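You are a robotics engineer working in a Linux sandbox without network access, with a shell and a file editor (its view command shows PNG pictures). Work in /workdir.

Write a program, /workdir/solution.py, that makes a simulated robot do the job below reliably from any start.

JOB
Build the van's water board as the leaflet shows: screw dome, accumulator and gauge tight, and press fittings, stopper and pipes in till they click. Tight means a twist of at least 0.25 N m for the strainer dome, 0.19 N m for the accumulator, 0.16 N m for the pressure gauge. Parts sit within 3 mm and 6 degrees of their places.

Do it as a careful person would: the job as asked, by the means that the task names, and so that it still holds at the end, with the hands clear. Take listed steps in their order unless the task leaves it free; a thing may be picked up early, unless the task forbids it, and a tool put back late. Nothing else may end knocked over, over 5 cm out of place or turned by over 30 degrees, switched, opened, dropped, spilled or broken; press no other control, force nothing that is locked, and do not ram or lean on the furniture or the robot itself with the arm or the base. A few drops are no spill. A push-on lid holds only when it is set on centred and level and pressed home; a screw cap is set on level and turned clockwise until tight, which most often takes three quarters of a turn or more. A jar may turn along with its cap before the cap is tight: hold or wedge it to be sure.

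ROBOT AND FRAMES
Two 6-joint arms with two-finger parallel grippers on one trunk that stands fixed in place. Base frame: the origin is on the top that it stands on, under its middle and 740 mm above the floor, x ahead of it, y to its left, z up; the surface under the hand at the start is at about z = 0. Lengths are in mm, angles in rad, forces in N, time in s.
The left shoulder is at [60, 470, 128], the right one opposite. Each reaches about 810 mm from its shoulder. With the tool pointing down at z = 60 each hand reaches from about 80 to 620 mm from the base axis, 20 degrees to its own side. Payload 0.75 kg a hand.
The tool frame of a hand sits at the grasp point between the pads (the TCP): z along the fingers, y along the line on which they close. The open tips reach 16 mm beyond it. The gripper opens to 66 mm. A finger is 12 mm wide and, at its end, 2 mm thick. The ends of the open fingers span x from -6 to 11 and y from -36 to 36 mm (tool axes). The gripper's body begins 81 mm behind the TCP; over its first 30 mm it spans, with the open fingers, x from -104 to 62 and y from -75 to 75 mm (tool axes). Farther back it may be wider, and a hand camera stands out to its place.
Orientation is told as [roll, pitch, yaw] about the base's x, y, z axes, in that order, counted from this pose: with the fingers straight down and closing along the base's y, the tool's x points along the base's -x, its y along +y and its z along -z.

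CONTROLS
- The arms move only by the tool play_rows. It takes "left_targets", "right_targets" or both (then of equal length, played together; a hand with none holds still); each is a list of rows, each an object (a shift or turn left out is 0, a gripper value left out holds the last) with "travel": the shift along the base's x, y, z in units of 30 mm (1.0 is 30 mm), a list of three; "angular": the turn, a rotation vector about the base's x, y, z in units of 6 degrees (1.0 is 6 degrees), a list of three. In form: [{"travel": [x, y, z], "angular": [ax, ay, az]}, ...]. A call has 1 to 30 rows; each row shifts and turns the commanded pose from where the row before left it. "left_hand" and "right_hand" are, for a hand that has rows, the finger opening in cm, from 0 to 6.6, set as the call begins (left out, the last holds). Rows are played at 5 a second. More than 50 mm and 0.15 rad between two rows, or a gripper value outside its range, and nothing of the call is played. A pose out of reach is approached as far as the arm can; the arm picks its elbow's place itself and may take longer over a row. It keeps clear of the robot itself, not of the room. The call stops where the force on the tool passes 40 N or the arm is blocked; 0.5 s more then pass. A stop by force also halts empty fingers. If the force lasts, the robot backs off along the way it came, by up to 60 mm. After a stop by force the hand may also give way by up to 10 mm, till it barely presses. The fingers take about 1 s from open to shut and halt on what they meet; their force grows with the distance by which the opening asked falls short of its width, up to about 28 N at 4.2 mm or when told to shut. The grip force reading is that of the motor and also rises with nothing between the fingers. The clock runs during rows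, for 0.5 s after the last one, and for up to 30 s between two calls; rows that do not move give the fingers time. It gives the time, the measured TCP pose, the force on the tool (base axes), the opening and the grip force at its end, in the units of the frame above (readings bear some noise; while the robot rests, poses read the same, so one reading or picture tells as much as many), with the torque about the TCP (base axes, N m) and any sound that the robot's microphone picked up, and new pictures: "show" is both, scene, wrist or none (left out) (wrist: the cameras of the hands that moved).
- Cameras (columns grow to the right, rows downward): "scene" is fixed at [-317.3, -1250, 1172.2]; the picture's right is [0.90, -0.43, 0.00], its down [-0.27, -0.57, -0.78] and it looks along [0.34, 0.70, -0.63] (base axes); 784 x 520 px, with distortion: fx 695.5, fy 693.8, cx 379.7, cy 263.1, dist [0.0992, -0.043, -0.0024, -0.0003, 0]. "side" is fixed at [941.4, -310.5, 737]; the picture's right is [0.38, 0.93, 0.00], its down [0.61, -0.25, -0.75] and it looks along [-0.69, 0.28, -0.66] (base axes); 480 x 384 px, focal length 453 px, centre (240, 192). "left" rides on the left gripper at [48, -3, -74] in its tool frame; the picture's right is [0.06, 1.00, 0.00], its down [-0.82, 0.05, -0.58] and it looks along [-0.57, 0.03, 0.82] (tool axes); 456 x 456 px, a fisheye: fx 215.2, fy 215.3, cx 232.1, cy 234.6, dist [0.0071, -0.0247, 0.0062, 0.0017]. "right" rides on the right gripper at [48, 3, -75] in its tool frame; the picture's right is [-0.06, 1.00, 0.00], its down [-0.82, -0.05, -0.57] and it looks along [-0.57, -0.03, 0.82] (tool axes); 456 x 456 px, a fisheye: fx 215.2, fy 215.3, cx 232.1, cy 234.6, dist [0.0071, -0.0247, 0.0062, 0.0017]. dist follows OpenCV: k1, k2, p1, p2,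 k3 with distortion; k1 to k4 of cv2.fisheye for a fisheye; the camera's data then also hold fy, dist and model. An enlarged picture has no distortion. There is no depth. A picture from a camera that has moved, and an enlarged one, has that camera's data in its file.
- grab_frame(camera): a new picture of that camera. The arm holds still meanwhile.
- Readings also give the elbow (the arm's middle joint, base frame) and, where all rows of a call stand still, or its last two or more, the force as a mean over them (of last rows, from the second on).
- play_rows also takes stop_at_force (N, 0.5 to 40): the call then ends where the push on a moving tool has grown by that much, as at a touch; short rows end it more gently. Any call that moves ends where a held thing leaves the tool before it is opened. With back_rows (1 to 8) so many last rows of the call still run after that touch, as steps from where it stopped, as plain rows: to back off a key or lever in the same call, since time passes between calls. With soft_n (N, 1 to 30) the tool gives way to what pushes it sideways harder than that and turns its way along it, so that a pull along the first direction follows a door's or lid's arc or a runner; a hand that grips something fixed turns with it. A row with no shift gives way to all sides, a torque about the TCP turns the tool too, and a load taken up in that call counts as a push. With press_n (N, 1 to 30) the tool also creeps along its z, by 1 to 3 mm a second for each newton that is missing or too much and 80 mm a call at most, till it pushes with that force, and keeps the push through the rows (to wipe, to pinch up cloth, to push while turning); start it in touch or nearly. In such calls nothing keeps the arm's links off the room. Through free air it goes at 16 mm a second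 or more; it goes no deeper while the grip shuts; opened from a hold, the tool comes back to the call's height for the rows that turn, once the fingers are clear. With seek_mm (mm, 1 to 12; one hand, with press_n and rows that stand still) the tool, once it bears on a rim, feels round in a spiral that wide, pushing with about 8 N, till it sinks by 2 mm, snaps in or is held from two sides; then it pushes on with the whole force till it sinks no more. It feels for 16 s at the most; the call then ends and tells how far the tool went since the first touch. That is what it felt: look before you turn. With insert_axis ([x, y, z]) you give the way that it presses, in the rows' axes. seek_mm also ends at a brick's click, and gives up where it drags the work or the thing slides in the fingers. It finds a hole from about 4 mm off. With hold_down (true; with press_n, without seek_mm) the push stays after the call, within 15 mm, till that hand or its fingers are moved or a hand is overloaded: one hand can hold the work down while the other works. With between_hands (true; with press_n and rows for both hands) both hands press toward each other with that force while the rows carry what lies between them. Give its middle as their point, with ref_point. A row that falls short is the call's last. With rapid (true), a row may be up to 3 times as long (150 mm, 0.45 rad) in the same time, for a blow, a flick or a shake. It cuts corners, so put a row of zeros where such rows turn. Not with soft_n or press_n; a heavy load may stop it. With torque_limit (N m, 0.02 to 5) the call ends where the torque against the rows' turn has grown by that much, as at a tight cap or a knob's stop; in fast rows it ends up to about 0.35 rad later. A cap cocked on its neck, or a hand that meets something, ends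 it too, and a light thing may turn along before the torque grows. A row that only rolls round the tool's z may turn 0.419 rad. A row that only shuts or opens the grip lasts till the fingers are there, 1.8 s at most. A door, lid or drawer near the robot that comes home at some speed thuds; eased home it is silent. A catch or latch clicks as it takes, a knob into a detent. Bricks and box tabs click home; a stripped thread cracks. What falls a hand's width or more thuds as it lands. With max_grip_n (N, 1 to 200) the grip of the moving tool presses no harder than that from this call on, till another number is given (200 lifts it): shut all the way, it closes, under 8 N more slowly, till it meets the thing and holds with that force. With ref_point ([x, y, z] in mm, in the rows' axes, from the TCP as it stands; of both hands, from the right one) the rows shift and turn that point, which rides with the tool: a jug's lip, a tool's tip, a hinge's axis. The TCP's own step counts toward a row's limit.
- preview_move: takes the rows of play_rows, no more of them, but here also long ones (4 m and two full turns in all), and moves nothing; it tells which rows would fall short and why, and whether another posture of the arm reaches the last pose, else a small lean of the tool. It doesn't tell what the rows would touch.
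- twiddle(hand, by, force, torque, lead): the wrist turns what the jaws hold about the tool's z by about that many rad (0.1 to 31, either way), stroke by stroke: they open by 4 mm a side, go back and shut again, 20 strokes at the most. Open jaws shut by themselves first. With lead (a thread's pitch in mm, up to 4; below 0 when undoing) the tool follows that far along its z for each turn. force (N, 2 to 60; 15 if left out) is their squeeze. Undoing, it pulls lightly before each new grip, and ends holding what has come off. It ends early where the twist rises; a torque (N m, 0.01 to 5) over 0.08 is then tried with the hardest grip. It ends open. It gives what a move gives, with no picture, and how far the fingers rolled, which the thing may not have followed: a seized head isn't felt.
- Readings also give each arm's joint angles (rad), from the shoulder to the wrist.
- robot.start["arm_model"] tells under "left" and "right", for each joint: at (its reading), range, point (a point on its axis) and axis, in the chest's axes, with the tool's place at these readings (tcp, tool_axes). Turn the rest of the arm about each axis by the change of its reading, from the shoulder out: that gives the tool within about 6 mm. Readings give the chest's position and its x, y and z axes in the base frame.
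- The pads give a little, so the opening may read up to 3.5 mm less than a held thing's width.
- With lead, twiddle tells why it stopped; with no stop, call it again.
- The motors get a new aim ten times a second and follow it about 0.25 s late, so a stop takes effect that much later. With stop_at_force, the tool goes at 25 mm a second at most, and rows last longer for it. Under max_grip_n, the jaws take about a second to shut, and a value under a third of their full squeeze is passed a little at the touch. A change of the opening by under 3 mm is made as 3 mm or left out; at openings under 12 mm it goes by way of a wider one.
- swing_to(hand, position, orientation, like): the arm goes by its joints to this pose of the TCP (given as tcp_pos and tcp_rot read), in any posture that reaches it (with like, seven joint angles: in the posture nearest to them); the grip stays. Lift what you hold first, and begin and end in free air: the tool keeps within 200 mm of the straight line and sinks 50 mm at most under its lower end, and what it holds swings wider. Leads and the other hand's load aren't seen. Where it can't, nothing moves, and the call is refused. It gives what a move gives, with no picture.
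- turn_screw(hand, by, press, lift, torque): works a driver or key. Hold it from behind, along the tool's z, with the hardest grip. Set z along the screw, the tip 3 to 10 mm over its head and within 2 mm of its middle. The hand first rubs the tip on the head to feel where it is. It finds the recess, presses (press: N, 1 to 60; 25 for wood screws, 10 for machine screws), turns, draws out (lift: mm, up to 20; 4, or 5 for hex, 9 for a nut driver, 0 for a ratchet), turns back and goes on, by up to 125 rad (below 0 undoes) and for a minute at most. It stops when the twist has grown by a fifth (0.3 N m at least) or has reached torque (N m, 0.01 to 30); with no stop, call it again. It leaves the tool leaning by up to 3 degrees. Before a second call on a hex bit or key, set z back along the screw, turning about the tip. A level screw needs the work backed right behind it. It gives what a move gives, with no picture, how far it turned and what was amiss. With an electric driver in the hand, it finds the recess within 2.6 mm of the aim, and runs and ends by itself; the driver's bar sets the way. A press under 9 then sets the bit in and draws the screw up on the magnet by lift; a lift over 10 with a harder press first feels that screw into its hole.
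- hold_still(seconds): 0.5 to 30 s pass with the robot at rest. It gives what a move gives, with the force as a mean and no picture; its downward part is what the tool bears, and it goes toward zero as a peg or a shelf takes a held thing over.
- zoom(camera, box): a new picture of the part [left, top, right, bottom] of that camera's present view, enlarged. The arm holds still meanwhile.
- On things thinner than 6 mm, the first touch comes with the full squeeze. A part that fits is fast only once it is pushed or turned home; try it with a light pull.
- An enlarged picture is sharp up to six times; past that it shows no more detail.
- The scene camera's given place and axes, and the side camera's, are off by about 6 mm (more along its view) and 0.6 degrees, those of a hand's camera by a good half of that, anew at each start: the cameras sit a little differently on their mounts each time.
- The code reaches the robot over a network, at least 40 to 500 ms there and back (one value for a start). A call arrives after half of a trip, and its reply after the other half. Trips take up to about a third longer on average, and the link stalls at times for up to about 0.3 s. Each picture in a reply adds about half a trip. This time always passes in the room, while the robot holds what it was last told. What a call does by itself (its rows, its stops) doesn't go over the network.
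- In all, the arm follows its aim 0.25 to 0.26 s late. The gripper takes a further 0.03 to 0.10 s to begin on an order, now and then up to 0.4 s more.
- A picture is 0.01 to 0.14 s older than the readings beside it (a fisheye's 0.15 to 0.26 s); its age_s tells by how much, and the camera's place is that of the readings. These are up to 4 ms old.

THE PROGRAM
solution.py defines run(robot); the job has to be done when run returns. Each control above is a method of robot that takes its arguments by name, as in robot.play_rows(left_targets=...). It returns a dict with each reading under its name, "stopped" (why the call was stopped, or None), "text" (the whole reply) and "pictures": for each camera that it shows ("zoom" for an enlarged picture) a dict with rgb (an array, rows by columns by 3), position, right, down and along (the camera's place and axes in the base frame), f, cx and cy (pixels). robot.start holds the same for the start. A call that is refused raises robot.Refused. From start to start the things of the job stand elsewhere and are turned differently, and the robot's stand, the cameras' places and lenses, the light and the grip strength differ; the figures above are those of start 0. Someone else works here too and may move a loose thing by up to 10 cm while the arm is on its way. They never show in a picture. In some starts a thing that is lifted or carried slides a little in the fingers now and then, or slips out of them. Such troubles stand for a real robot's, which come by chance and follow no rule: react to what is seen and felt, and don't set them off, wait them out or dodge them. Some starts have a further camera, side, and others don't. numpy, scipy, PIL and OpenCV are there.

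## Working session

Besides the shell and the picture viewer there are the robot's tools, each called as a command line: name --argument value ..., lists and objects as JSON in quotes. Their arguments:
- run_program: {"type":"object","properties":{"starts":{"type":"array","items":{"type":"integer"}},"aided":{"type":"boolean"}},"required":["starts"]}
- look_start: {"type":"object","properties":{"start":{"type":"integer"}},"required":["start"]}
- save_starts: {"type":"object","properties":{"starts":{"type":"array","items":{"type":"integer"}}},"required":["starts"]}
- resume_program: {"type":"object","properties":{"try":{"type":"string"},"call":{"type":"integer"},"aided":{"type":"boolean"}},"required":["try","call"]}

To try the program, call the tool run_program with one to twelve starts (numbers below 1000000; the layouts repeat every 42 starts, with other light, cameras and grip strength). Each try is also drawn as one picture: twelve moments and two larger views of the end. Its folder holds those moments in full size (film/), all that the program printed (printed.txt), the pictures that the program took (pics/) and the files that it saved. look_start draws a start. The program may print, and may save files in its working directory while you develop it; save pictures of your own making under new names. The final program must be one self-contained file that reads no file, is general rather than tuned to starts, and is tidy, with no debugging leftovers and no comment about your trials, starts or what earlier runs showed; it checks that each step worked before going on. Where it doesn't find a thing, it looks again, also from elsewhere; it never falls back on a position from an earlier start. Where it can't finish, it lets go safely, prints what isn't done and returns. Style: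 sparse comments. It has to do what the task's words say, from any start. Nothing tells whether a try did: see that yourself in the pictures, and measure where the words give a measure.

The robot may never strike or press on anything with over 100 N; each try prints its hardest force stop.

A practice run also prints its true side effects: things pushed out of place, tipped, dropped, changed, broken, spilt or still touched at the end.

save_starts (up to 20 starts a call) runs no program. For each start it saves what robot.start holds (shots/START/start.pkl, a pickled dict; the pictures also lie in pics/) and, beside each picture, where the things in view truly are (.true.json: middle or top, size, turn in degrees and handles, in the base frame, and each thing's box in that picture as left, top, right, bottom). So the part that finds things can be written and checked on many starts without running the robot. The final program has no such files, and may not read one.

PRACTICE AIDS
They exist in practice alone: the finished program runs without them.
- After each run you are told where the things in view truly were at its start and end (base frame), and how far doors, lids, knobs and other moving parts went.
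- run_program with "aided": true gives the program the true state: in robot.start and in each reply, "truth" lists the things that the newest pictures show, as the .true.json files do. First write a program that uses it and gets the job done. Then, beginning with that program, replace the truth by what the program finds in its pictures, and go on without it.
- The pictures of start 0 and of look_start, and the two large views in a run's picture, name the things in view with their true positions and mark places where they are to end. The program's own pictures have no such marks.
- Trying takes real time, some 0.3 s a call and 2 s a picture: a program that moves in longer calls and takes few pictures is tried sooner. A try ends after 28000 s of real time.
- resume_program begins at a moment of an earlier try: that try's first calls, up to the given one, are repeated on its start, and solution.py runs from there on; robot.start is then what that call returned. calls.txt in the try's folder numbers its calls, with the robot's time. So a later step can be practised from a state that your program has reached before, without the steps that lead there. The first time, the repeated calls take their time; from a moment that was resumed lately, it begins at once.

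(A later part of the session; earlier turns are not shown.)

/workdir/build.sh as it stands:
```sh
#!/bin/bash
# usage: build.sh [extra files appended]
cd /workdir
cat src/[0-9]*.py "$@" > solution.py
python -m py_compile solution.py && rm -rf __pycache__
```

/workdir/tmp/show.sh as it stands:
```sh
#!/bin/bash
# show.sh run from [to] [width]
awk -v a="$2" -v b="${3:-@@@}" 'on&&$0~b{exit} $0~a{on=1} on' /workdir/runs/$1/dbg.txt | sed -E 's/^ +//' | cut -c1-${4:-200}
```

```bash
cd /workdir; ./build.sh; tmp/show.sh 036_start1031 'INSTALL red fitting' 'HOVER' 330 | grep -v '^seen [^r]' | head -60; grep -B7 -m1 '^!! accumulator: no clear' runs/036_start1023/dbg.txt | cut -c1-140
```

```text
INSTALL red fitting
PICK red fitting right tilt 20.1 at 40.1 open 41.5 [289.8 -492.0 12.1] [-.99 -.16 -.00]
#697 t1386 l14 [362.6 517.6 331.7] 11.4 F [1 1 -3]
#698 t1391 r23 [233.4 -502.3 64.7] 20.5 F [4 -1 2]
look85 r .80 [-1.3 .67 -1.7]
seen red fitting [260.9 -496.6 11.3] [-.99 -.16 -.00] moved [.74 .10 -.72] [69.1 .91 1.7]
#700 t1393 r3 [239.0 -498.5 49.3] 20.3 F [-1 -1 4]
#701 t1395 r6 [247.9 -497.4 31.0] 20.3 F [0 0 4] right hand out of reach, approached as far as the arm can: row 4 (row 4: the arm would meet the robot's body; short by 6.0 mm and 0.0 rad) [-.48 -.53 2.8 .35 .56 -.97]
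!! red fitting: the arm fell short
#702 t1396 r2 [247.3 -496.9 30.2] 20.2 F [0 0 3] w 53.6 .10
#703 t1398 r6 [232.2 -497.5 71.0] 20.3 F [0 1 -5]
PICK red fitting right tilt 9.7 at 45.4 open 42.0 [290.5 -491.8 11.5] [-.99 -.16 -.00]
#704 t1400 r2 [231.8 -499.3 71.8] 19.9 F [-3 -1 -4] w 41.8 .00
#705 t1402 r5 [253.9 -498.4 63.9] 9.6 F [-5 0 -2]
look86 r .95 [.09 -.42 .43]
seen red fitting [260.1 -497.1 11.4] [-.99 -.16 .00] moved [-.79 -.45 .06] [82.9 .95 1.8]
#707 t1404 r3 [251.3 -499.4 52.1] 10.1 F [1 0 3]
#708 t1406 r6 [245.4 -498.8 21.2] 10.5 F [1 1 3]
#709 t1408 r5 [245.2 -498.8 20.9] 10.6 F [-1 2 5] w 22.4 33.1
#710 t1410 r6 tip [289.9 -492.1 43.5] [-.99 -.16] F [0 1 -5] w 22.4 33.4
SET_DOWN red fitting right tilt 10.0 at 45.4 open 42.0 [130.0 -140.0 11.9] [-1.0 .00 .00]
#711 t1415 r22 tip [128.4 -138.4 44.6] [-1.0 .00] F [-1 -5 -1] w 22.4 33.2
look87 r .16 [.00 .00 .00]
hold [87] [44.9 .78 1.1] [.14 .10 .45 .06 .01 -.21]
#713 t1418 r4 tip [133.0 -140.6 16.5] [-1.0 -.01] F [0 1 3] w 22.4 33.5
#714 t1419 r2 tip [129.7 -141.5 14.7] [-1.0 .00] F [1 2 2] w 22.4 32.7
#715 t1420 r2 tip [130.0 -140.8 15.3] [-1.0 .00] F [0 0 -4] w 22.4 33.0
#716 t1421 r2 tip [129.2 -139.5 11.3] [-1.0 -.01] F [1 -1 2] w 22.4 33.6
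#717 t1422 r2 [84.8 -139.7 20.8] 10.5 F [1 2 2] w 42.2 .10
#718 t1424 r6 [92.7 -139.6 64.0] 10.7 F [0 -1 -4]
look88 r .98 [.67 .46 .45]
seen red fitting [98.2 -139.3 10.7] [-1.0 -.02 -.00] moved [-1.0 .43 -.70] [87.2 .96 1.8]
PICK red fitting right tilt 40.1 at 52.8 open 42.0 [128.2 -138.6 10.7] [-1.0 -.02 -.00]
#720 t1431 r28 [44.4 -138.9 54.7] 39.8 F [1 -2 2]
look89 r .90 [-.01 .87 .67]
seen red fitting [98.4 -138.4 10.6] [-1.0 -.02 -.01] moved [.15 .82 -.06] [74.9 .93 1.8]
#722 t1433 r3 [54.3 -140.0 41.1] 40.5 F [-2 1 3]
#723 t1435 r6 [76.0 -139.9 14.4] 40.7 F [-1 2 2]
#724 t1436 r2 [75.1 -138.7 16.5] 40.6 F [0 -2 -5]
#725 t1438 r5 [75.5 -137.9 17.1] 40.6 F [0 -2 0] w 22.4 33.1
#726 t1440 r6 tip [128.7 -137.6 42.5] [-1.0 -.02] F [0 -2 -4] w 22.4 32.8
```

```bash
cd /workdir && cmp solution.py tmp/sol_035.py && echo same && wc -l solution.py src/*.py && cat runs/035_start1031/printed.txt && ls runs/035_start1031 | head -20
```

```text
same
  1881 solution.py
   103 src/10_base.py
   199 src/20_shapes.py
   217 src/30_view.py
   128 src/40_world.py
   168 src/50_find.py
   324 src/60_arm.py
   239 src/70_cell.py
   160 src/75_plan.py
   343 src/80_job.py
  3762 total
accumulator: it is not where it was
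red fitting: the arm fell short
red fitting: stopped in row 3 (right hand): the force on the tool passed its limit at 50 N (the readings are from after the stop); the commanded pose is now the measured one
The water board is built.
calls.txt
film
film.png
pics
printed.txt
solution.py
```

```bash
cd /workdir && head -30 runs/035_start1031/calls.txt && grep -n -i "force\|short\|stop" runs/035_start1031/calls.txt | head -40
```

```text
1 4.2 s play_rows
2 8.0 s play_rows
3 8.2 s grab_frame
4 11.7 s play_rows
5 11.8 s grab_frame
6 14.4 s play_rows
7 14.6 s grab_frame
8 19.1 s play_rows
9 19.4 s grab_frame
10 24.1 s play_rows
11 24.3 s grab_frame
12 27.7 s play_rows
13 27.9 s grab_frame
14 30.1 s play_rows
15 32.8 s play_rows
16 33.0 s grab_frame
17 36.7 s play_rows
18 36.9 s grab_frame
19 41.8 s play_rows
20 42.0 s grab_frame
21 46.6 s play_rows
22 46.8 s grab_frame
23 49.2 s play_rows
24 49.4 s grab_frame
25 52.4 s play_rows
26 52.6 s grab_frame
27 86.0 s play_rows
28 87.8 s play_rows
29 94.4 s play_rows
30 94.6 s grab_frame
```

```bash
cd /workdir && cat src/60_arm.py
```

```text
# ---------------------------------------------------------------- the arms

UPPER_ARM, FOREARM, HAND = np.array([59.55, 0, 300]), 300.0, 199.8
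FLANGE = np.array([[0, 0, 1.0], [0, 1, 0], [-1, 0, 0]])
DOWN = np.diag([-1.0, 1.0, -1.0])
JOINT_LOW = np.array([-1.6, -1.7, 0.27, -2.8, 0.28, -2.95])
JOINT_HIGH = np.array([2.4, 1.18, 2.85, 2.8, 2.12, 2.95])
LOADED = np.eye(6)[[1, 2, 4]]
OPEN = 66.0
# Expected size of the model's errors: joint zeros, sag of three joints, place of the base, camera mount.
ERROR_SPREAD = np.r_[[0.05] * 6, [0.015] * 3, 10, 50, 3, [3] * 3, [0.007] * 3]
MODEL_NOISE = np.r_[[0.6] * 3, [0.002] * 3]
POSE_NOISE, JOINT_NOISE = np.r_[[0.1] * 3, [0.0008] * 3], 0.0006
# A joint is a spring (N mm per rad) that droops under the arm's weight and sticks within its play.
STIFFNESS = np.array([185, 185, 185, 120, 120, 20]) * 1e3
DROOP = np.array([0, 17.2, 8.8, 0, 2.7, 0]) / 1e3
PLAY, PLAY_BY_LOAD = np.array([[5.3, 4, 6.9, 1.7, 1.4, 4.6], [0, 6, 0, 0, 0, 0]]) / 1e3

FINGER = Hull([(x, y, z) for z, xs, ys in ((16.5, (-3.5, 8), (0, 2)), (-35, (-23, 22), (4, 26)),
                                           (-50, (-29, 29), (5.4, 27.5)), (-75, (-20, 20), (6, 27.5)))
               for x in xs for y in ys], BLACK)
PALM = [Box((-20, 20), (-76, 76), (-99, -62), BLACK), Box((-38, 20), (-25, 25), (-135, -86), BLACK),
        Hull([(x, y, z) for x, z in ((-103, -96), (-117, -116), (-117, -140), (-30, -140), (-30, -118), (-62, -113))
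              for y in (-24, 24)], BLACK)]
CAMERA_BOX = Box((41, 62), (-11, 11), (-125, -73), BLACK)
HAND_HUB = Lathe([(0, -215), (38, -215, BLACK), (38, -130, BLACK), (0, -130, BLACK)])
LINK = Lathe([(0, -30), (50, -30, BLACK), (50, 330, BLACK), (0, 330, BLACK)])
FOOT = Lathe([(113, 0), (113, 6, BLACK), (75, 6, BLACK), (75, 150, BLACK), (0, 150, BLACK)])
MAST = Lathe([(52, 0), (52, 50, GREY), (35, 50, GREY), (35, 130, BLACK), (0, 130, BLACK)])
POLE = Lathe([(35, 0), (35, 800, BLACK)])


def dots(hull, step):
    return np.r_[hull.skin(step)[0], hull.lines[0][::int(step)], hull.points]


FINGER_DOTS = np.r_[[p for p in dots(FINGER, 3) if p[2] > 6], [p for p in dots(FINGER, 9) if p[2] > -62]]
PALM_DOTS = np.concatenate([dots(solid, 14) for solid in PALM + [CAMERA_BOX]])


def aim(place, heading, tilt=0.0, roll=0.0):
    """A tool pose that points down, but leans by tilt toward the heading."""
    return pose(spin(2, heading) @ spin(1, -np.asarray(tilt)) @ DOWN @ spin(2, roll), place)


def backed(T, distance):
    return shifted(T, -distance * T[..., :3, 2])


def jaws(width):
    return pose(np.eye(3), Y * width / 2), pose(np.diag([1, -1, 1]), -Y * width / 2)


def loads(q):
    """How hard the arm's weight turns each joint."""
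    pitch = q[..., 1] + q[..., 2] - np.pi / 2
    hand = np.cos(pitch) * np.cos(q[..., 4]) - np.sin(pitch) * np.sin(q[..., 4]) * np.cos(q[..., 3])
    wrist = np.cos(pitch) * np.cos(q[..., 4]) * np.cos(q[..., 3]) - np.sin(pitch) * np.sin(q[..., 4])
    elbow = np.cos(pitch) + 0.2 * hand
    return np.stack([np.sin(q[..., 1] + 0.2) + 0.6 * elbow, elbow, 0.3 * wrist], -1) @ LOADED


class Trouble(Exception):
    """A step did not go as planned."""


class FellShort(Trouble):
    """An arm did not reach a pose."""


class Stalled(Trouble):
    """A turn met the torque that was asked for."""


class Arm:
    """One arm. Joint angles are always as read; tool() and solve() allow for the errors found so far."""

    def __init__(self, robot, name, state):
        self.robot, self.name, self.state = robot, name, state
        self.sign = -1 if name == "left" else 1
        self.errors = np.zeros(len(ERROR_SPREAD))
        self.doubt = np.diag(ERROR_SPREAD ** 2)
        self.sightings, self.mishaps = [], []
        self.held = self.hold = None
        self.mount = inv(self.read_pose()) @ View(robot.start["pictures"][name]).T
        self.order = self.q

    def read(self, what):
        return np.array(self.state[f"{self.name}_{what}"], float)

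    def read_pose(self):
        return pose(Rotation.from_euler("xyz", self.read("tcp_rot")).as_matrix() @ DOWN, self.read("tcp_pos"))

    @property
    def q(self):
        """The joint angles, sharpened by the finer reading of the tool's pose."""
        q = self.read("joint angles")[[0, 1, 3, 4, 5, 6]]
        J = self.jacobian(q, self.nominal)
        weighted = J.T / POSE_NOISE ** 2
        return q + inv(weighted @ J + np.eye(6) / JOINT_NOISE ** 2) @ weighted @ gap(self.read_pose(), self.nominal(q))

    @property
    def width(self):
        return float(self.read("grip_width"))

    @property
    def torque(self):
        """The torque against a clockwise turn of the hand."""
        return -self.read("torque") @ self.read_pose()[:3, 2]

    @property
    def T(self):
        return self.tool(self.q)

    @property
    def shoulder(self):
        return [60, -470 * self.sign, 128] + self.errors[9:12]

    def heading(self, place):
        return np.arctan2(place[1] - self.shoulder[1], place[0] - self.shoulder[0])

    @staticmethod
    def offsets(q, errors):
        return errors[..., :6] + loads(q) * (errors[..., 6:9] @ LOADED)

    def chain(self, q, errors):
        """The tool's pose and the elbow's place."""
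        q = q + self.offsets(q, errors)
        R = spin(2, self.sign * q[..., 0]) @ spin(1, q[..., 1])
        elbow = [60, -470 * self.sign, 128] + errors[..., 9:12] + R @ UPPER_ARM
        R = R @ spin(1, q[..., 2] - np.pi / 2)
        wrist = elbow + R[..., 0] * FOREARM
        R = R @ spin(0, self.sign * q[..., 3]) @ spin(1, q[..., 4]) @ spin(0, self.sign * q[..., 5])
        return pose(R @ FLANGE, wrist + R[..., 0] * HAND), elbow

    def tool(self, q):
        return self.chain(q, self.errors)[0]

    def nominal(self, q):
        return self.chain(q, np.zeros_like(self.errors))[0]

    @staticmethod
    def jacobian(q, model):
        return gap(model(q + 1e-4 * np.eye(6)), model(q)).T / 1e-4

    def lens_mount(self, errors):
        return nudged(self.mount, errors[..., 12:])

    def solve(self, T):
        """Joint angles for tool poses, and how far they stay within their ranges (below 0: out of reach)."""
        wrist = T[..., :3, 3] - HAND * T[..., :3, 2] - self.shoulder
        upper, crook = norm(UPPER_ARM), np.arctan2(UPPER_ARM[0], UPPER_ARM[2])
        heading = np.arctan2(wrist[..., 1], wrist[..., 0])
        bend = np.arccos(np.clip((norm(wrist) ** 2 - upper ** 2 - FOREARM ** 2) / (2 * upper * FOREARM), -1, 1))
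        lean = (np.arctan2(norm(wrist[..., :2]), wrist[..., 2])
                - np.arctan2(FOREARM * np.sin(bend), upper + FOREARM * np.cos(bend)))
        M = spin(1, np.pi / 2 - lean - bend) @ spin(2, -heading) @ T[..., :3, :3] @ FLANGE.T
        q = np.stack([self.sign * heading, lean - crook, bend + crook, self.sign * np.arctan2(M[..., 1, 0], -M[..., 2, 0]),
                      np.arccos(np.clip(M[..., 0, 0], -1, 1)), self.sign * np.arctan2(M[..., 0, 1], M[..., 0, 2])], -1)
        q = q - self.offsets(q - self.errors[:6], self.errors)
        return q, np.minimum(q - JOINT_LOW, JOINT_HIGH - q).min(-1)

    def camera(self, q):
        """The camera's poses at these joint angles, and their change with each of the model's errors."""
        trials = (self.errors + 1e-3 * np.r_[np.zeros((1, len(self.errors))), np.diag(ERROR_SPREAD)])[:, None]
        poses = self.chain(q, trials)[0] @ self.lens_mount(trials)
        return poses[0], np.moveaxis(gap(poses[1:], poses[0]), 0, -1) / (1e-3 * ERROR_SPREAD)

    def calibrate(self, T, information):
        """Refits the model to all camera poses seen so far, most closely to those near the present posture."""
        self.sightings.append((self.q, T, inv(information + 1e-6 * np.eye(6))))
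        q, seen, blur = map(np.array, zip(*self.sightings))
        remoteness = 1.5 - 1.3 * np.exp(-norm(q - q[-1]) / 0.4 - np.arange(len(q))[::-1] / 8)
        weights = inv(blur + remoteness[:, None, None] ** 2 * np.diag(MODEL_NOISE ** 2))
        for round_ in range(5):
            model, J = self.camera(q)
            miss = gap(seen, model)
            misfit = np.einsum("ni,nij,nj->n", miss, weights, miss) * (round_ > 1)
            weighted = np.swapaxes(J, 1, 2) @ weights / (1 + misfit / 40)[:, None, None]
            self.doubt = inv((weighted @ J).sum(0) + np.diag(ERROR_SPREAD ** -2))
            self.errors += self.doubt @ (np.einsum("nij,nj->i", weighted, miss) - self.errors / ERROR_SPREAD ** 2)
        unexplained = apply(T, 110 * Z) - apply(self.camera(q[-1:])[0][0], 110 * Z)
        if norm(unexplained) > 2.5:
            self.errors[9:12] += unexplained

    def hand_solids(self):
        return [FINGER.placed(self.T @ jaw) for jaw in jaws(self.width)] + [solid.placed(self.T) for solid in PALM]

    def link_solids(self):
        T, elbow = self.chain(self.q, self.errors)
        wrist = T[:3, 3] - HAND * T[:3, 2]
        return [LINK.placed(at(self.shoulder, elbow - self.shoulder)), LINK.placed(at(elbow, wrist - elbow))]

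    def solids(self):
        return self.hand_solids() + self.link_solids() + [CAMERA_BOX.placed(self.T), HAND_HUB.placed(self.T)]

    @staticmethod
    def finger_room(T, width, obstacles, cap):
        points = FINGER_DOTS + Y * np.reshape(width, (-1, 1, 1)) / 2
        return nearest(obstacles, apply(T, np.concatenate([points, points * [1, -1, 1]], 1)), cap).min(1)

    def body_room(self, q, obstacles, cap):
        T, elbow = self.chain(q, self.errors)
        forearm = T[:, :3, 3] - HAND * T[:, :3, 2] - elbow
        bones = np.concatenate([elbow[:, None] + np.linspace(0, 1, 8)[:, None] * forearm[:, None],
                                apply(T, Z * [[-145], [-172]])], 1)
        return np.min([nearest(obstacles, points, cap + margin).min(1) - margin
                       for points, margin in ((apply(T, PALM_DOTS), 6), (bones, 48))], 0)

    def room(self, q, obstacles, cap):
        """The least gap, up to cap, between the obstacles and the arm with what it holds."""
        T = self.tool(q)
        room = np.minimum(self.finger_room(T, self.width, obstacles, cap), self.body_room(q, obstacles, cap))
        if self.held:
            room = np.minimum(room, nearest(obstacles, apply(T @ self.hold, self.held.shell), cap).min(1))
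        return room

    def risk(self, q):
        """A cost for postures that bring the fingers near the arm's base, or are like one in which a step failed."""
        room = norm(apply(self.nominal(q), [[0, 35, -29], [0, -35, -29]]) - [65, -470 * self.sign, 45]).min(-1) - 136
        return (np.clip(2 - room / 10, 0, 4) ** 2 + 40 * np.maximum(q[..., 2] - 2.55, 0) ** 2
                + sum(4 * np.exp(-norm((q - bad) * [8, 8, 8, 3, 3, 2]) ** 2 / 4) for bad in self.mishaps))

    @contextlib.contextmanager
    def trying(self, T):
        try:
            yield
        except Trouble:
            self.mishaps.append(self.solve(T)[0])
            raise

    def play(self, nudges, width=None, **options):
        """Plays rows, given as nudges in the frame of the readings."""
        rows = [{"travel": (d[:3] / 30).tolist(), "angular": (np.degrees(d[3:]) / 6).tolist()} for d in nudges]
        if width is not None:
            options[f"{self.name}_hand"] = float(np.clip(width, 0, OPEN)) / 10
        for first in range(0, len(rows), 30):
            self.state.update(self.robot.play_rows(**{f"{self.name}_targets": rows[first:first + 30]}, **options))
            self.state["sounds"] += re.findall(r"heard: (.*)", self.state["text"])
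            stopped, text = self.state["stopped"], self.state["text"]
            if stopped or "out of reach" in text:
                self.order = self.q + DROOP * loads(self.q)
            if self.held:
                self.held.T = self.T @ self.hold
                if "left the tool" in text or self.width < 2:
                    self.held.seen, self.held = False, None
                    raise Trouble("it slipped out of the fingers")
            if stopped:
                raise (Stalled if "torque" in stopped else Trouble)(stopped)
            if "out of reach" in text:
                raise FellShort("the arm fell short")

    def grip(self, width, force=200):
        if abs(width - self.width) > 1.5:
            self.play(np.zeros((2 if width else 5, 6)), width, max_grip_n=force)

    def command(self, orders, **options):
        """Moves the springs' points of rest through these joint angles."""
        orders = np.array([self.order, *orders])
        poses = self.nominal(orders - DROOP * loads(orders))
        moves = gap(poses[1:], poses[:-1])
        pieces = np.maximum(norm(moves[:, :3]) / 48, norm(moves[:, 3:]) / 0.145).astype(int) + 1
        self.order = orders[-1]
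        self.play([*np.repeat(moves / pieces[:, None], pieces, 0), np.zeros(6)], **options)

    def steps(self, stations, step):
        """Joint angles at most step mm apart that lead from the present ones through the stations."""
        stations = np.array([self.q, *stations])
        fine = np.concatenate([np.linspace(a, b, 40) for a, b in zip(stations, stations[1:])])
        poses = self.nominal(fine)
        moves = gap(poses[1:], poses[:-1])
        effort = np.r_[0, np.cumsum(np.max([norm(moves[:, :3]) / step, norm(moves[:, 3:]) / min(0.135, step / 100),
                                            np.abs(np.diff(fine, axis=0)).max(1) / 0.25], 0))]
        marks = np.linspace(0, effort[-1], int(effort[-1]) + 2)
        return np.stack([np.interp(marks, effort, joint) for joint in fine.T], 1)

    def follow(self, stations, step=40, push=None):
        """Goes through the stations, leading each joint by its play. With push (N, downward) a touch is expected."""
        path = self.steps(stations, step)
        play = PLAY + PLAY_BY_LOAD * np.abs(loads(path))
        leans = [np.clip((self.order - path[0]) / play[0], -1, 1)]
        for change in np.diff(path, axis=0):
            leans.append(np.clip(leans[-1] + change / 0.0005, -1, 1))
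        self.command((path + play * leans)[1:] + self.strain(push or 0))
        if push is None:
            miss = self.q - path[-1]
            self.order = self.order + miss - np.clip(miss * 0.6, -0.002, 0.002)

    def strain(self, push):
        return -push * self.jacobian(self.q, self.tool)[2] / STIFFNESS

    def press(self, push):
        """Builds up a downward push where the tool stands."""
        self.command(np.linspace(self.order, self.q + self.strain(push), 5)[1:])

    def twist(self, by, **options):
        """Turns the hand clockwise."""
        self.command(self.order + np.linspace(0, by * self.sign * np.eye(6)[5], int(by / 0.135) + 2)[1:], **options)

    def wind_up(self, torque):
        """Turns the hand on by small steps until it bears that torque at rest. Tells whether it came to that."""
        for _ in range(24):
            self.twist(np.clip(torque - self.torque, 0.1, 0.3) * 1e3 / STIFFNESS[5])
            if self.torque > torque:
                return True
        return False

    def glide(self, T, step=10, push=None):
        """Moves the tool to T in a straight line."""
        way = gap(T, self.T)
        share = np.linspace(0, 1, int(norm(way[:3]) / 10 + norm(way[3:]) / 0.05) + 2)[1:, None]
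        self.follow(self.solve(nudged(self.T, share * way))[0], step, push)

    def reach(self, T, within=1.0, step=10):
        """Glides to T until the tool, or the end of what it holds, is within so many mm of its place or is blocked."""
        point, miss = self.hold[:3, 3] if self.held else np.zeros(3), np.inf
        for _ in range(4):
            self.glide(T, step)
            before, miss = miss, norm((apply(T, point) - apply(self.T, point)) * [1, 1, 0.6])
            if not within < miss < max(0.75 * before, 3):
                break
        return miss
```

```bash
cd /workdir && cat src/80_job.py src/75_plan.py
```

```text
# ---------------------------------------------------------------- the job

class Seat(NamedTuple):
    """Where a part goes. The heights are those of its lower end: fastened, set in loosely, at the mouth, and clear."""
    place: tuple
    home: float
    loose: float
    mouth: float
    clear: float
    grip_height: float = 0
    squeeze: float = 200
    twist: float = 0
    clicks: bool = False
    needs: str = None

    def at(self, height):
        return at([*self.place, height])

    @property
    def poses(self):
        return self.at(self.home), self.at(self.loose)


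SEATS = {
    "seal": Seat(STRAINER, 49, 56, 61, 65),
    "screen": Seat(STRAINER, 51, 51, 61, 61, squeeze=14, needs="seal"),
    "dome": Seat(STRAINER, 53, 59, 61, 96, 30, squeeze=16, twist=0.25, needs="screen"),
    "accumulator": Seat(TANK_BOSS, 43, 49.5, 55, 55, 78, twist=0.19),
    "gauge": Seat(GAUGE_BOSS, 43, 48.5, 55, 55, 42, twist=0.16),
    **{f"{name} fitting": Seat(PORTS[name], 37, 38.5, 55, 55, 50, clicks=True) for name in COLOURS},
    "stopper": Seat(PORTS["spare"], 37, 39.5, 55, 55, clicks=True),
    **{f"{name} pipe": Seat(PORTS[name], 79, 80.5, 97, 97, 54, clicks=True, needs=f"{name} fitting") for name in COLOURS},
}
STEPS = [["seal"], ["screen"], ["dome"], ["accumulator"], ["gauge"],
         [f"{name} fitting" for name in COLOURS] + ["stopper"], [f"{name} pipe" for name in COLOURS]]
FINGERTIP = 16.5
WRIST_DRAG, MOST_TURN = 0.15, 32.0


def seated(part, height, within=3.0):
    """Tells whether the part stands over its seat with its lower end no higher than that."""
    upward = abs(part.axis[2]) if part.kind in REVERSIBLE else part.axis[2]
    end = part.centre - part.axis * np.sign(part.axis[2]) * part.length / 2
    return (part.seen and upward > np.cos(0.04 * within) and norm(end[:2] - SEATS[part.name].place) < within
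            and end[2] < height + within * 0.7)


def set_in(part):
    return seated(part, SEATS[part.name].loose, 9 if part.kind == "seal" else 4.5)


def plumb(T, place):
    return pose(between(T[:3, 2], -Z) @ T[:3, :3], place)


class Job(Cell):
    taken = None

    def install(self, part):
        seat = SEATS[part.name]
        pushes = 0
        for _ in range(10):
            try:
                if not part.seen:
                    self.search(part, seat.poses)
                if not set_in(part) or pushes == 3:
                    pushes = 0
                    self.move(part)
                elif seat.twist:
                    self.screw(part)
                elif seat.clicks:
                    self.push_home(part)
                elif not seated(part, seat.home, 2):
                    pushes += 1
                    self.push_down(part, 12 if part.kind == "screen" else 47 if pushes == 1 else 43.6)
                if seated(part, seat.home) if part.fast else not (seat.twist or seat.clicks) and seated(part, seat.home, 2):
                    part.done = True
                    return
            except (Trouble, self.robot.Refused, np.linalg.LinAlgError) as trouble:
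                print(f"{part.name}: {trouble}")
                self.let_go()

    def let_go(self):
        """Puts back what a hand holds, and draws the hands away from what is near them."""
        for arm in self.arms:
            with contextlib.suppress(Trouble, self.robot.Refused):
                if arm.held and not set_in(arm.held):
                    arm.glide(shifted(arm.T, Z * LIFT))
                    self.set_down(arm.held, self.taken)
            with contextlib.suppress(Trouble, self.robot.Refused):
                if arm.held and not set_in(arm.held):
                    arm.glide(dropped(arm.held, arm.held.T) @ inv(arm.hold), push=0)
                    arm.held.seen = False
            with contextlib.suppress(Trouble, self.robot.Refused):
                if arm.held or arm.room(arm.q[None], self.obstacles(), 12)[0] < 10:
                    self.release(arm, min(arm.width + 12, OPEN))

    def move(self, part):
        """Takes the part to its seat, or to a place from which it can be taken there."""
        seat = SEATS[part.name]
        goal = seat.at(seat.clear if part.kind == "seal" else seat.loose)
        leg = plan(part, goal, seat.clear + 22 - goal[2, 3], self.arms, self.obstacles(but=[part]))
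        if not leg:
            part.seen = False
            raise Trouble("no grasp has room")
        take, put = leg
        part.T, part.fast = take.T, False
        with take.arm.trying(take.tool):
            self.pick(part, take)
        with put.arm.trying(put.tool):
            if put.T is not goal:
                return self.set_down(part, put)
            if part.kind in ("seal", "dome"):
                self.lower_over_neck(part, put)
            else:
                self.insert(part, put)
            self.release(put.arm, put.opening)
        self.check(part)

    def pick(self, part, take):
        arm = take.arm
        self.park(self.other(arm))
        arm.grip(take.opening)
        self.travel(arm, arm.solve(backed(take.tool, APPROACH))[0])
        if not self.track(part, [self.look(arm)], [2, 2, 0.7], [0.02, 0.02, 0.06]):
            raise Trouble("it is not where it was")
        middle = apply(take.T, part.middle)
        tool = shifted(pose(between(take.T[:3, 2], part.axis), np.zeros(3)) @ shifted(take.tool, -middle), part.centre)
        arm.reach(backed(tool, 32), 2)
        if arm.reach(tool, 1.2, step=7) > 4:
            part.seen = False
            raise Trouble("the fingers do not get round it")
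        arm.grip(0, SEATS[part.name].squeeze)
        if not -4 < arm.width - take.span < 2:
            part.seen = False
            raise Trouble("the fingers missed it")
        slip = gap(inv(arm.T) @ tool, np.eye(4)) * [1, 0, 1, 0, 1, 0]
        arm.held, arm.hold = part, nudged(np.eye(4), slip) @ inv(tool) @ part.T
        self.taken = take._replace(T=part.T)
        loose = [other for other in self.known(but=[part]) if not other.done]
        arm.glide(shifted(arm.T, LIFT * way_out(part, loose)), step=7)

    @staticmethod
    def carrying(put, T):
        """The tool's pose, turned as in the plan, that has the held part at T."""
        tools = T @ pose(spin(2, compass(720)), np.zeros(3)) @ inv(put.arm.hold)
        return tools[norm(gap(tools, put.tool)[:, 3:]).argmin()]

    @staticmethod
    def release(arm, opening):
        arm.held = None
        arm.grip(opening)
        arm.glide(backed(arm.T, APPROACH))

    def set_down(self, part, put):
        arm = put.arm
        self.travel(arm, arm.solve(self.carrying(put, shifted(put.T, Z * LIFT)))[0])
        with contextlib.suppress(Trouble):
            self.measure(arm, [self.look(arm)])
        if arm.reach(self.carrying(put, shifted(put.T, Z * 4)), 1.5) < 3:
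            arm.glide(self.carrying(put, put.T), push=1)
        self.release(arm, put.opening)
        self.track(part, [self.look(arm)], [4, 4, 0.7], [0.02, 0.02, 0.1])

    def hover(self, part, put):
        """Holds the part just over its seat, measured from two sides."""
        arm, seat = put.arm, SEATS[part.name]
        self.travel(arm, arm.solve(self.carrying(put, seat.at(seat.clear + 22)))[0])
        watcher = self.other(arm)
        watcher.grip(OPEN)
        self.measure(arm, self.inspect(watcher, np.r_[seat.place, seat.clear + 8], 150, [self.look(arm)], but=[part]))
        arm.reach(self.carrying(put, seat.at(seat.clear + 6)), 2.5)
        self.measure(arm, [self.look(arm), self.look(watcher)])

    def lower_over_neck(self, part, put):
        """Brings the part so low that neither it nor the fingertips quite touch the neck."""
        seat = SEATS[part.name]
        self.hover(part, put)
        tool = self.carrying(put, seat.at(seat.mouth + 2.5))
        if put.arm.reach(shifted(tool, Z * max(seat.mouth + 2.5 + FINGERTIP - tool[2, 3], 0)), 0.7, step=7) > 5:
            raise Trouble("it does not go over the neck")

    def insert(self, part, put):
        arm, seat = put.arm, SEATS[part.name]
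        for _ in range(3):
            self.hover(part, put)
            if self.enter(part, put):
                break
            arm.glide(self.carrying(put, seat.at(seat.clear + 10)))
        else:
            raise Trouble("it does not go in")
        arm.glide(self.carrying(put, seat.at(seat.loose)), step=3, push=3)
        if seat.clicks and seat.grip_height and angle(arm.T[:3, 2], -Z) < 1:
            part.fast = self.click(arm, (14, 22, 28))
        arm.press(0)

    def enter(self, part, put):
        """Lowers the part into the mouth, circling if it stands on the rim. Tells whether it went in."""
        arm, seat = put.arm, SEATS[part.name]
        inside = max(seat.mouth - 3.5, seat.loose + 2.5)
        if arm.reach(self.carrying(put, seat.at(seat.mouth + 2.5)), 0.7, step=6) > 4:
            return False
        arm.glide(self.carrying(put, seat.at(inside - 2)), step=2, push=3)
        for radius in (1.2, 2.2, 3.2):
            if part.T[2, 3] > inside:
                circle = shifted(self.carrying(put, seat.at(inside)), spin(2, compass(12)) @ X * radius)
                arm.follow(arm.solve(circle)[0], step=1, push=4)
        return part.T[2, 3] < inside and norm(part.T[:2, 3] - seat.place) < 7

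    def click(self, arm, pushes):
        """Pushes ever harder until it clicks. Tells whether it did."""
        self.state["sounds"].clear()
        for push in pushes:
            arm.press(push)
            if push > 20 and re.search("snap|click", " ".join(self.state["sounds"])):
                return True
        return False

    def check(self, part):
        """Looks from two sides at how the part stands in its seat."""
        seat = SEATS[part.name]
        middle = np.r_[seat.place, seat.home + part.length / 2]
        views = []
        for arm in sorted(self.arms, key=lambda arm: norm(arm.T[:3, 3] - middle)):
            if norm(arm.T[:3, 3] - middle) < 200:
                views.append(self.look(arm))
            else:
                views = self.inspect(arm, middle, 170, views, but=[part])
        self.track(part, views, also=seat.poses)

    @contextlib.contextmanager
    def straddling(self, part, height, opening, across=(0, 0)):
        """Keeps a hand over the seated part, in line with it, with the TCP at that height of the part.
        across: the line on which the fingers should stand."""
        place = np.r_[SEATS[part.name].place, part.centre[2] - part.length / 2 + height]
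        arm = min(self.arms, key=lambda arm: norm(arm.shoulder - place))
        lean, turn = grid((0, 0.25, 0.5), np.linspace(-np.pi / 2, np.pi / 2, 13)).T
        tools = aim(place, arm.heading(place), np.array([0 * lean, lean, lean]), turn)
        tools[2] = backed(tools[2], max(part.length - height + 32, 20))
        q, slack = arm.solve(tools)
        obstacles = self.obstacles(but=[part])
        room = np.min([arm.body_room(way, obstacles, 8) for way in q], 0)
        best = (lean + np.abs(turn) - 12 * np.abs(tools[0, :, :2, 1] @ across) - room / 2
                + 40 * np.maximum(0.2 - slack[2], 0) + arm.risk(q[2]) / 4).argmin()
        self.park(self.other(arm))
        arm.grip(opening)
        with arm.trying(tools[2, best]):
            self.travel(arm, q[2, best])
            self.look(arm)
            arm.reach(tools[2, best], 1.5)
            if lean[best]:
                arm.glide(tools[1, best], step=7)
            arm.reach(tools[0, best], 0.7, step=7)
            yield arm
            arm.press(0)
            arm.grip(opening)
            arm.follow(q[:, best], step=10)

    def push_down(self, part, opening):
        """Pushes the seal down the neck with both fingertips, or the screen into its recess."""
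        seat = SEATS[part.name]
        height = part.length + FINGERTIP + 3 + part.radius * norm(part.axis[:2])
        across = unit(part.axis[:2] + RANDOM.normal(0, 0.03, 2))
        with self.straddling(part, height, opening, across) as arm:
            arm.glide(shifted(arm.T, Z * (seat.home + part.length + FINGERTIP - arm.T[2, 3])), step=2, push=3)
            for push in (8, 16, 24):
                arm.press(push)
                if arm.T[2, 3] < seat.home + part.length + FINGERTIP + 0.5:
                    break
        self.check(part)

    def push_home(self, part):
        height = SEATS[part.name].grip_height
        with self.straddling(part, height or part.length + FINGERTIP + 2, 2 * part.radius + 12 if height else 0) as arm:
            arm.grip(0)
            part.fast = self.click(arm, (5, 16, 23, 28, 31))
        self.check(part)
        part.fast = part.fast or seated(part, SEATS[part.name].home - 1.5)

    def screw(self, part):
        """Runs the part down stroke by stroke with a light grip, then tightens it with a firm one."""
        def grip_at(roll, squeeze):
            arm.reach(plumb(arm.T, place), 1.5)
            arm.follow([np.r_[arm.q[:5], roll * arm.sign]])
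            arm.reach(plumb(arm.T, place), 0.8)
            arm.grip(0, squeeze)
            if abs(arm.width + 1 - 2 * part.radius) > 3:
                part.seen = False
                raise Trouble("the fingers missed it")
            arm.press(3)

        seat = SEATS[part.name]
        opening = min(2 * part.radius + 13, OPEN)
        place = np.r_[seat.place, (seat.home + seat.loose) / 2 + seat.grip_height]
        drags = [WRIST_DRAG]
        with self.straddling(part, seat.grip_height, opening) as arm:
            first, stroke = self.free_stroke(arm, part)
            for _ in range(int(MOST_TURN / stroke) + 3):
                grip_at(first, 16)
                try:
                    arm.twist(stroke, torque_limit=0.12)
                    drags.append(arm.torque)
                except Stalled:
                    arm.grip(opening)
                    grip_at(np.clip(arm.q[5] * arm.sign, first, first + stroke - 0.2), 200)
                    part.fast = arm.wind_up(1.5 * seat.twist + np.median(drags) + 0.14)
                arm.grip(opening)
                if part.fast:
                    break
        self.check(part)

    def free_stroke(self, arm, part):
        """The beginning and the length of the longest turn for which the hand has room."""
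        rolls = np.arange(-2.6, 2.65, 0.1)
        postures = np.c_[np.tile(arm.solve(shifted(arm.T, -5 * Z))[0][:5], (len(rolls), 1)), rolls * arm.sign]
        room = arm.room(postures, self.obstacles(but=[part]), 2)
        now = np.abs(rolls - arm.q[5] * arm.sign).argmin()
        blocked = np.r_[-2.7, rolls[room < room[now] - 1.5], 2.7]
        low, high = blocked[blocked < rolls[now]].max() + 0.1, blocked[blocked > rolls[now]].min() - 0.1
        stroke = np.clip(high - low, 0.5, 3.8)
        return (low + high - stroke) / 2, stroke

    def build(self):
        for arm in self.arms:
            self.look(arm, self.robot.start["pictures"][arm.name])
        for _ in range(3):
            with contextlib.suppress(Trouble, self.robot.Refused):
                if not all(part.seen for part in self.parts.values()):
                    self.survey()
        for step in STEPS:
            for name in step * 2:
                part, needs = self.parts[name], SEATS[name].needs
                if not part.done and (not needs or self.parts[needs].done):
                    self.install(part)
        for arm in self.arms * 2:
            with contextlib.suppress(Trouble, self.robot.Refused):
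                self.park(arm)
        undone = [name for name in SEATS if not self.parts[name].done]
        print("Not done: " + ", ".join(undone) if undone else "The water board is built.")


def run(robot):
    Job(robot).build()
# ---------------------------------------------------------------- choosing grasps

# Where the pads may meet a part: (height along its axis, offset from it, thickness, cost).
HANDLES = {
    "seal": [(2, 24.4, 5.2, 0), (2, -24.4, 5.2, 0)],
    "screen": [(32, 0, 29.5, 0), (24, 0, 29, 0.2)],
    "dome": [(30, 0, 52, 0)],
    "accumulator": [(68, 0, 56, 0), (52, 0, 56, 0.4), (86, 0, 56, 0.3)],
    "gauge": [(35, 0, 42, 0)],
    "fitting": [(47, 0, 24, 0), (37, 0, 23.5, 0.2), (27, 0, 24, 1.0), (4, 0, 12, 2.0)],
    "stopper": [(29, 0, 21.6, 0), (24, 0, 21.6, 0.4), (4, 0, 12, 2.0)],
    "pipe": [(54, 0, 12, 0), (40, 0, 12, 0.3)],
}
REVERSIBLE, STEADY = ("seal", "screen"), ("seal", "screen", "dome")
SPINS = compass(24)
APPROACH, LIFT = 45.0, 32.0
LEG_COST = 2.0
HAND_CORNERS = np.concatenate([solid.points for solid in [FINGER, CAMERA_BOX] + PALM])


def upright(T):
    """The same pose of a turned part, but with its y level."""
    axis = T[:3, 2]
    return pose(spin(2, np.arctan2(axis[1], axis[0])) @ spin(1, angle(axis, Z)), T[:3, 3])


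def reversed_pose(part):
    return part.T @ pose(spin(0, np.pi), Z * part.length)


def cramp(room, slack):
    return 4 / (np.clip(room, 0, 9) + 1) + 5 / slack


class Grasps:
    """All the ways to hold a part, by its sides or by its ends, apart from the turn about its axis."""

    def __init__(self, part):
        ways = []
        for depth in (12, 14) if part.kind == "seal" else (0, 6, 9):
            for height, offset, span, cost in HANDLES[part.kind]:
                tools = backed(aim([0, offset, height], 0, compass(36)), depth)
                gaps = Arm.finger_room(shifted(tools, 2 * Z), span + 3, [part.placed(np.eye(4))], 1)
                ways += [(tool, span, cost + (depth / 12) ** 2) for tool in tools[gaps > -abs(offset)]]
            if part.length < OPEN - 5:
                tools = backed(aim(part.middle, 0, np.pi / 2, [-np.pi / 2, np.pi / 2]), depth + abs(offset))
                ways += [(tool, part.length, 2 + (depth / 12) ** 2) for tool in tools]
        self.poses, self.span, self.cost = map(np.array, zip(*ways))

    def tools(self, T):
        return upright(T) @ pose(spin(2, SPINS), np.zeros(3)) @ self.poses[:, None]


class Station:
    """A pose of a part, with the cost of holding it there for one arm, by grasp and turn."""

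    def __init__(self, grasps, arm, T, rise):
        self.grasps, self.arm, self.T, self.rise = grasps, arm, T, rise
        self.checked = np.zeros(len(grasps.cost), bool)
        tools = grasps.tools(T)
        tilt = angle(tools[..., :3, 2], -Z)
        cant = np.abs(tools[..., 2, 1])
        headroom = (tools[..., 2, :3] @ HAND_CORNERS.T).min(-1) + tools[..., 2, 3]
        self.costs = np.where((tilt < 1.3) & (cant < 0.75) & (headroom > -1.5),
                              tilt ** 2 + 5 * cant ** 2 + grasps.cost[:, None] / 2, np.inf)
        self.cramp = cramp(headroom, 18)
        self.costs += self.cramp
        self.widths = np.zeros(tilt.shape)
        able = np.isfinite(self.costs)
        tools = tools[able]
        q, slack = arm.solve(np.array([tools, backed(tools, APPROACH), shifted(tools, Z * rise)]))
        self.costs[able] += np.where(slack.min(0) > 0, 0.05 / (np.abs(slack.min(0)) + 0.03) + arm.risk(q[0]), np.inf)

    def check(self, obstacles, wanted, leeway):
        """Adds the cost of tight room to the wanted grasps, and picks their openings."""
        grasp, turn = np.nonzero(np.isfinite(self.costs) & (wanted & ~self.checked)[:, None])
        self.checked |= wanted
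        for batch in np.array_split(np.arange(len(grasp)), len(grasp) // 300 + 1) if len(grasp) else ():
            where = grasp[batch], turn[batch]
            tools, span = self.grasps.tools(self.T)[where], self.grasps.span[where[0]]
            widths = np.minimum(span + np.array([[18], [12], [7]]), OPEN)
            room = np.array([self.arm.finger_room(tools, width, obstacles, 9) for width in widths]) + leeway
            choice = np.minimum(room, (widths - span) / 2 * 0.8).round(1).argmax(0), np.arange(len(span))
            self.widths[where], room = widths[choice], room[choice]
            for way in (backed(tools, 12), backed(tools, 28), shifted(tools, Z * self.rise / 2)):
                room = np.minimum(room, self.arm.finger_room(way, widths[choice], obstacles, 9) + leeway)
            for way in (tools, backed(tools, APPROACH), shifted(tools, Z * self.rise)):
                if (room > 0).any():
                    room[room > 0] = np.minimum(room[room > 0],
                                                self.arm.body_room(self.arm.solve(way[room > 0])[0], obstacles, 9))
            self.costs[where] += np.where(room > 0, cramp(room, widths[choice] - span) - self.cramp[where], np.inf)

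    def hold(self, grasp):
        turn = self.costs[grasp].argmin()
        return Hold(self.arm, self.T, self.grasps.tools(self.T)[grasp, turn], self.grasps.span[grasp],
                    self.widths[grasp, turn])


class Hold(NamedTuple):
    arm: Arm
    T: np.ndarray
    tool: np.ndarray
    span: float
    opening: float


def resting_poses(part, obstacles):
    """Poses on free and level ground in which a part can be put down between two grasps."""
    spots = grid(np.arange(100, 481, 20), np.arange(-400, 401, 20), [0])
    spots[:, 2] = ground(spots)
    around = spots[:, None] + spin(2, compass(12)) @ X * (part.reach + 12)
    room = nearest(obstacles[2:], spots + Z * 15, 80) - part.reach - 12
    room[(np.abs(ground(around) - spots[:, 2:]).max(1) > 1) | (spots[:, 2] > MAT_TOP + 1)] = 0
    poses = []
    while room.max() > 0:
        spot = spots[(room - (room <= 0) * 100 - np.abs(spots[:, 1]) / 50).argmax()]
        room[norm(spots - spot) < 130] = 0
        if part.kind in STEADY:
            poses.append(dropped(part, posed(part, spot, 0, 0)))
        poses += list(dropped(part, posed(part, spot, compass(8), 0.85 if part.kind == "seal" else np.pi / 2)))
    return poses


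def way_out(part, neighbours):
    """The direction in which a part is lifted: straight up, unless that takes a neighbour along."""
    ways = np.r_[[Z], *(spin(2, compass(12)) @ spin(1, lean) @ Z for lean in (0.5, 0.8, 1.1))]
    swept = apply(part.T, part.shell) + ways[:, None, None] * np.linspace(5, LIFT, 6)[:, None, None]
    overlap = -nearest(neighbours, swept, 1).min(2).clip(None, 0).mean(1)
    return ways[(overlap + 2 * angle(ways, Z)).argmin()]


def plan(part, goal, rise, arms, obstacles, leeway=0):
    """The first leg of the best way to bring a part to its goal: how it is taken up and how it is put down.
    The fingers may brush what is near by leeway mm."""
    grasps = Grasps(part)
    starts = [part.T] + [reversed_pose(part)] * (part.kind in REVERSIBLE)
    nodes = [[Station(grasps, arm, goal, rise) for arm in arms]]
    for poses, enough in ((starts, 13), (resting_poses(part, obstacles), np.inf)):
        nodes += [[Station(grasps, arm, T, LIFT) for arm in arms] for T in poses]
        while True:
            costs = np.array([[station.costs.min(1) for station in node] for node in nodes], np.float32)
            costs = costs.reshape(len(nodes), -1)
            legs = np.array([(costs + row).min(1) for row in costs]) + LEG_COST
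            total, onward = dijkstra(legs, indices=0, return_predecessors=True)
            way = [1 + total[1:1 + len(starts)].argmin()]
            if not total[way[0]] < enough:
                break
            used = []
            while way[-1]:
                way.append(onward[way[-1]])
                choices = costs[way[-2:]].sum(0).reshape(len(arms), -1)
                side = choices.min(1).argmin()
                used += [(nodes[k][side], choices[side]) for k in way[-2:]]
            if all(station.checked[choices.argmin()] for station, choices in used):
                return [station.hold(choices.argmin()) for station, choices in used[:2]]
            for station, choices in used:
                station.check(obstacles, choices < choices.min() + 1, leeway)
    return plan(part, goal, rise, arms, obstacles, leeway + 2) if leeway < 4 else None
```

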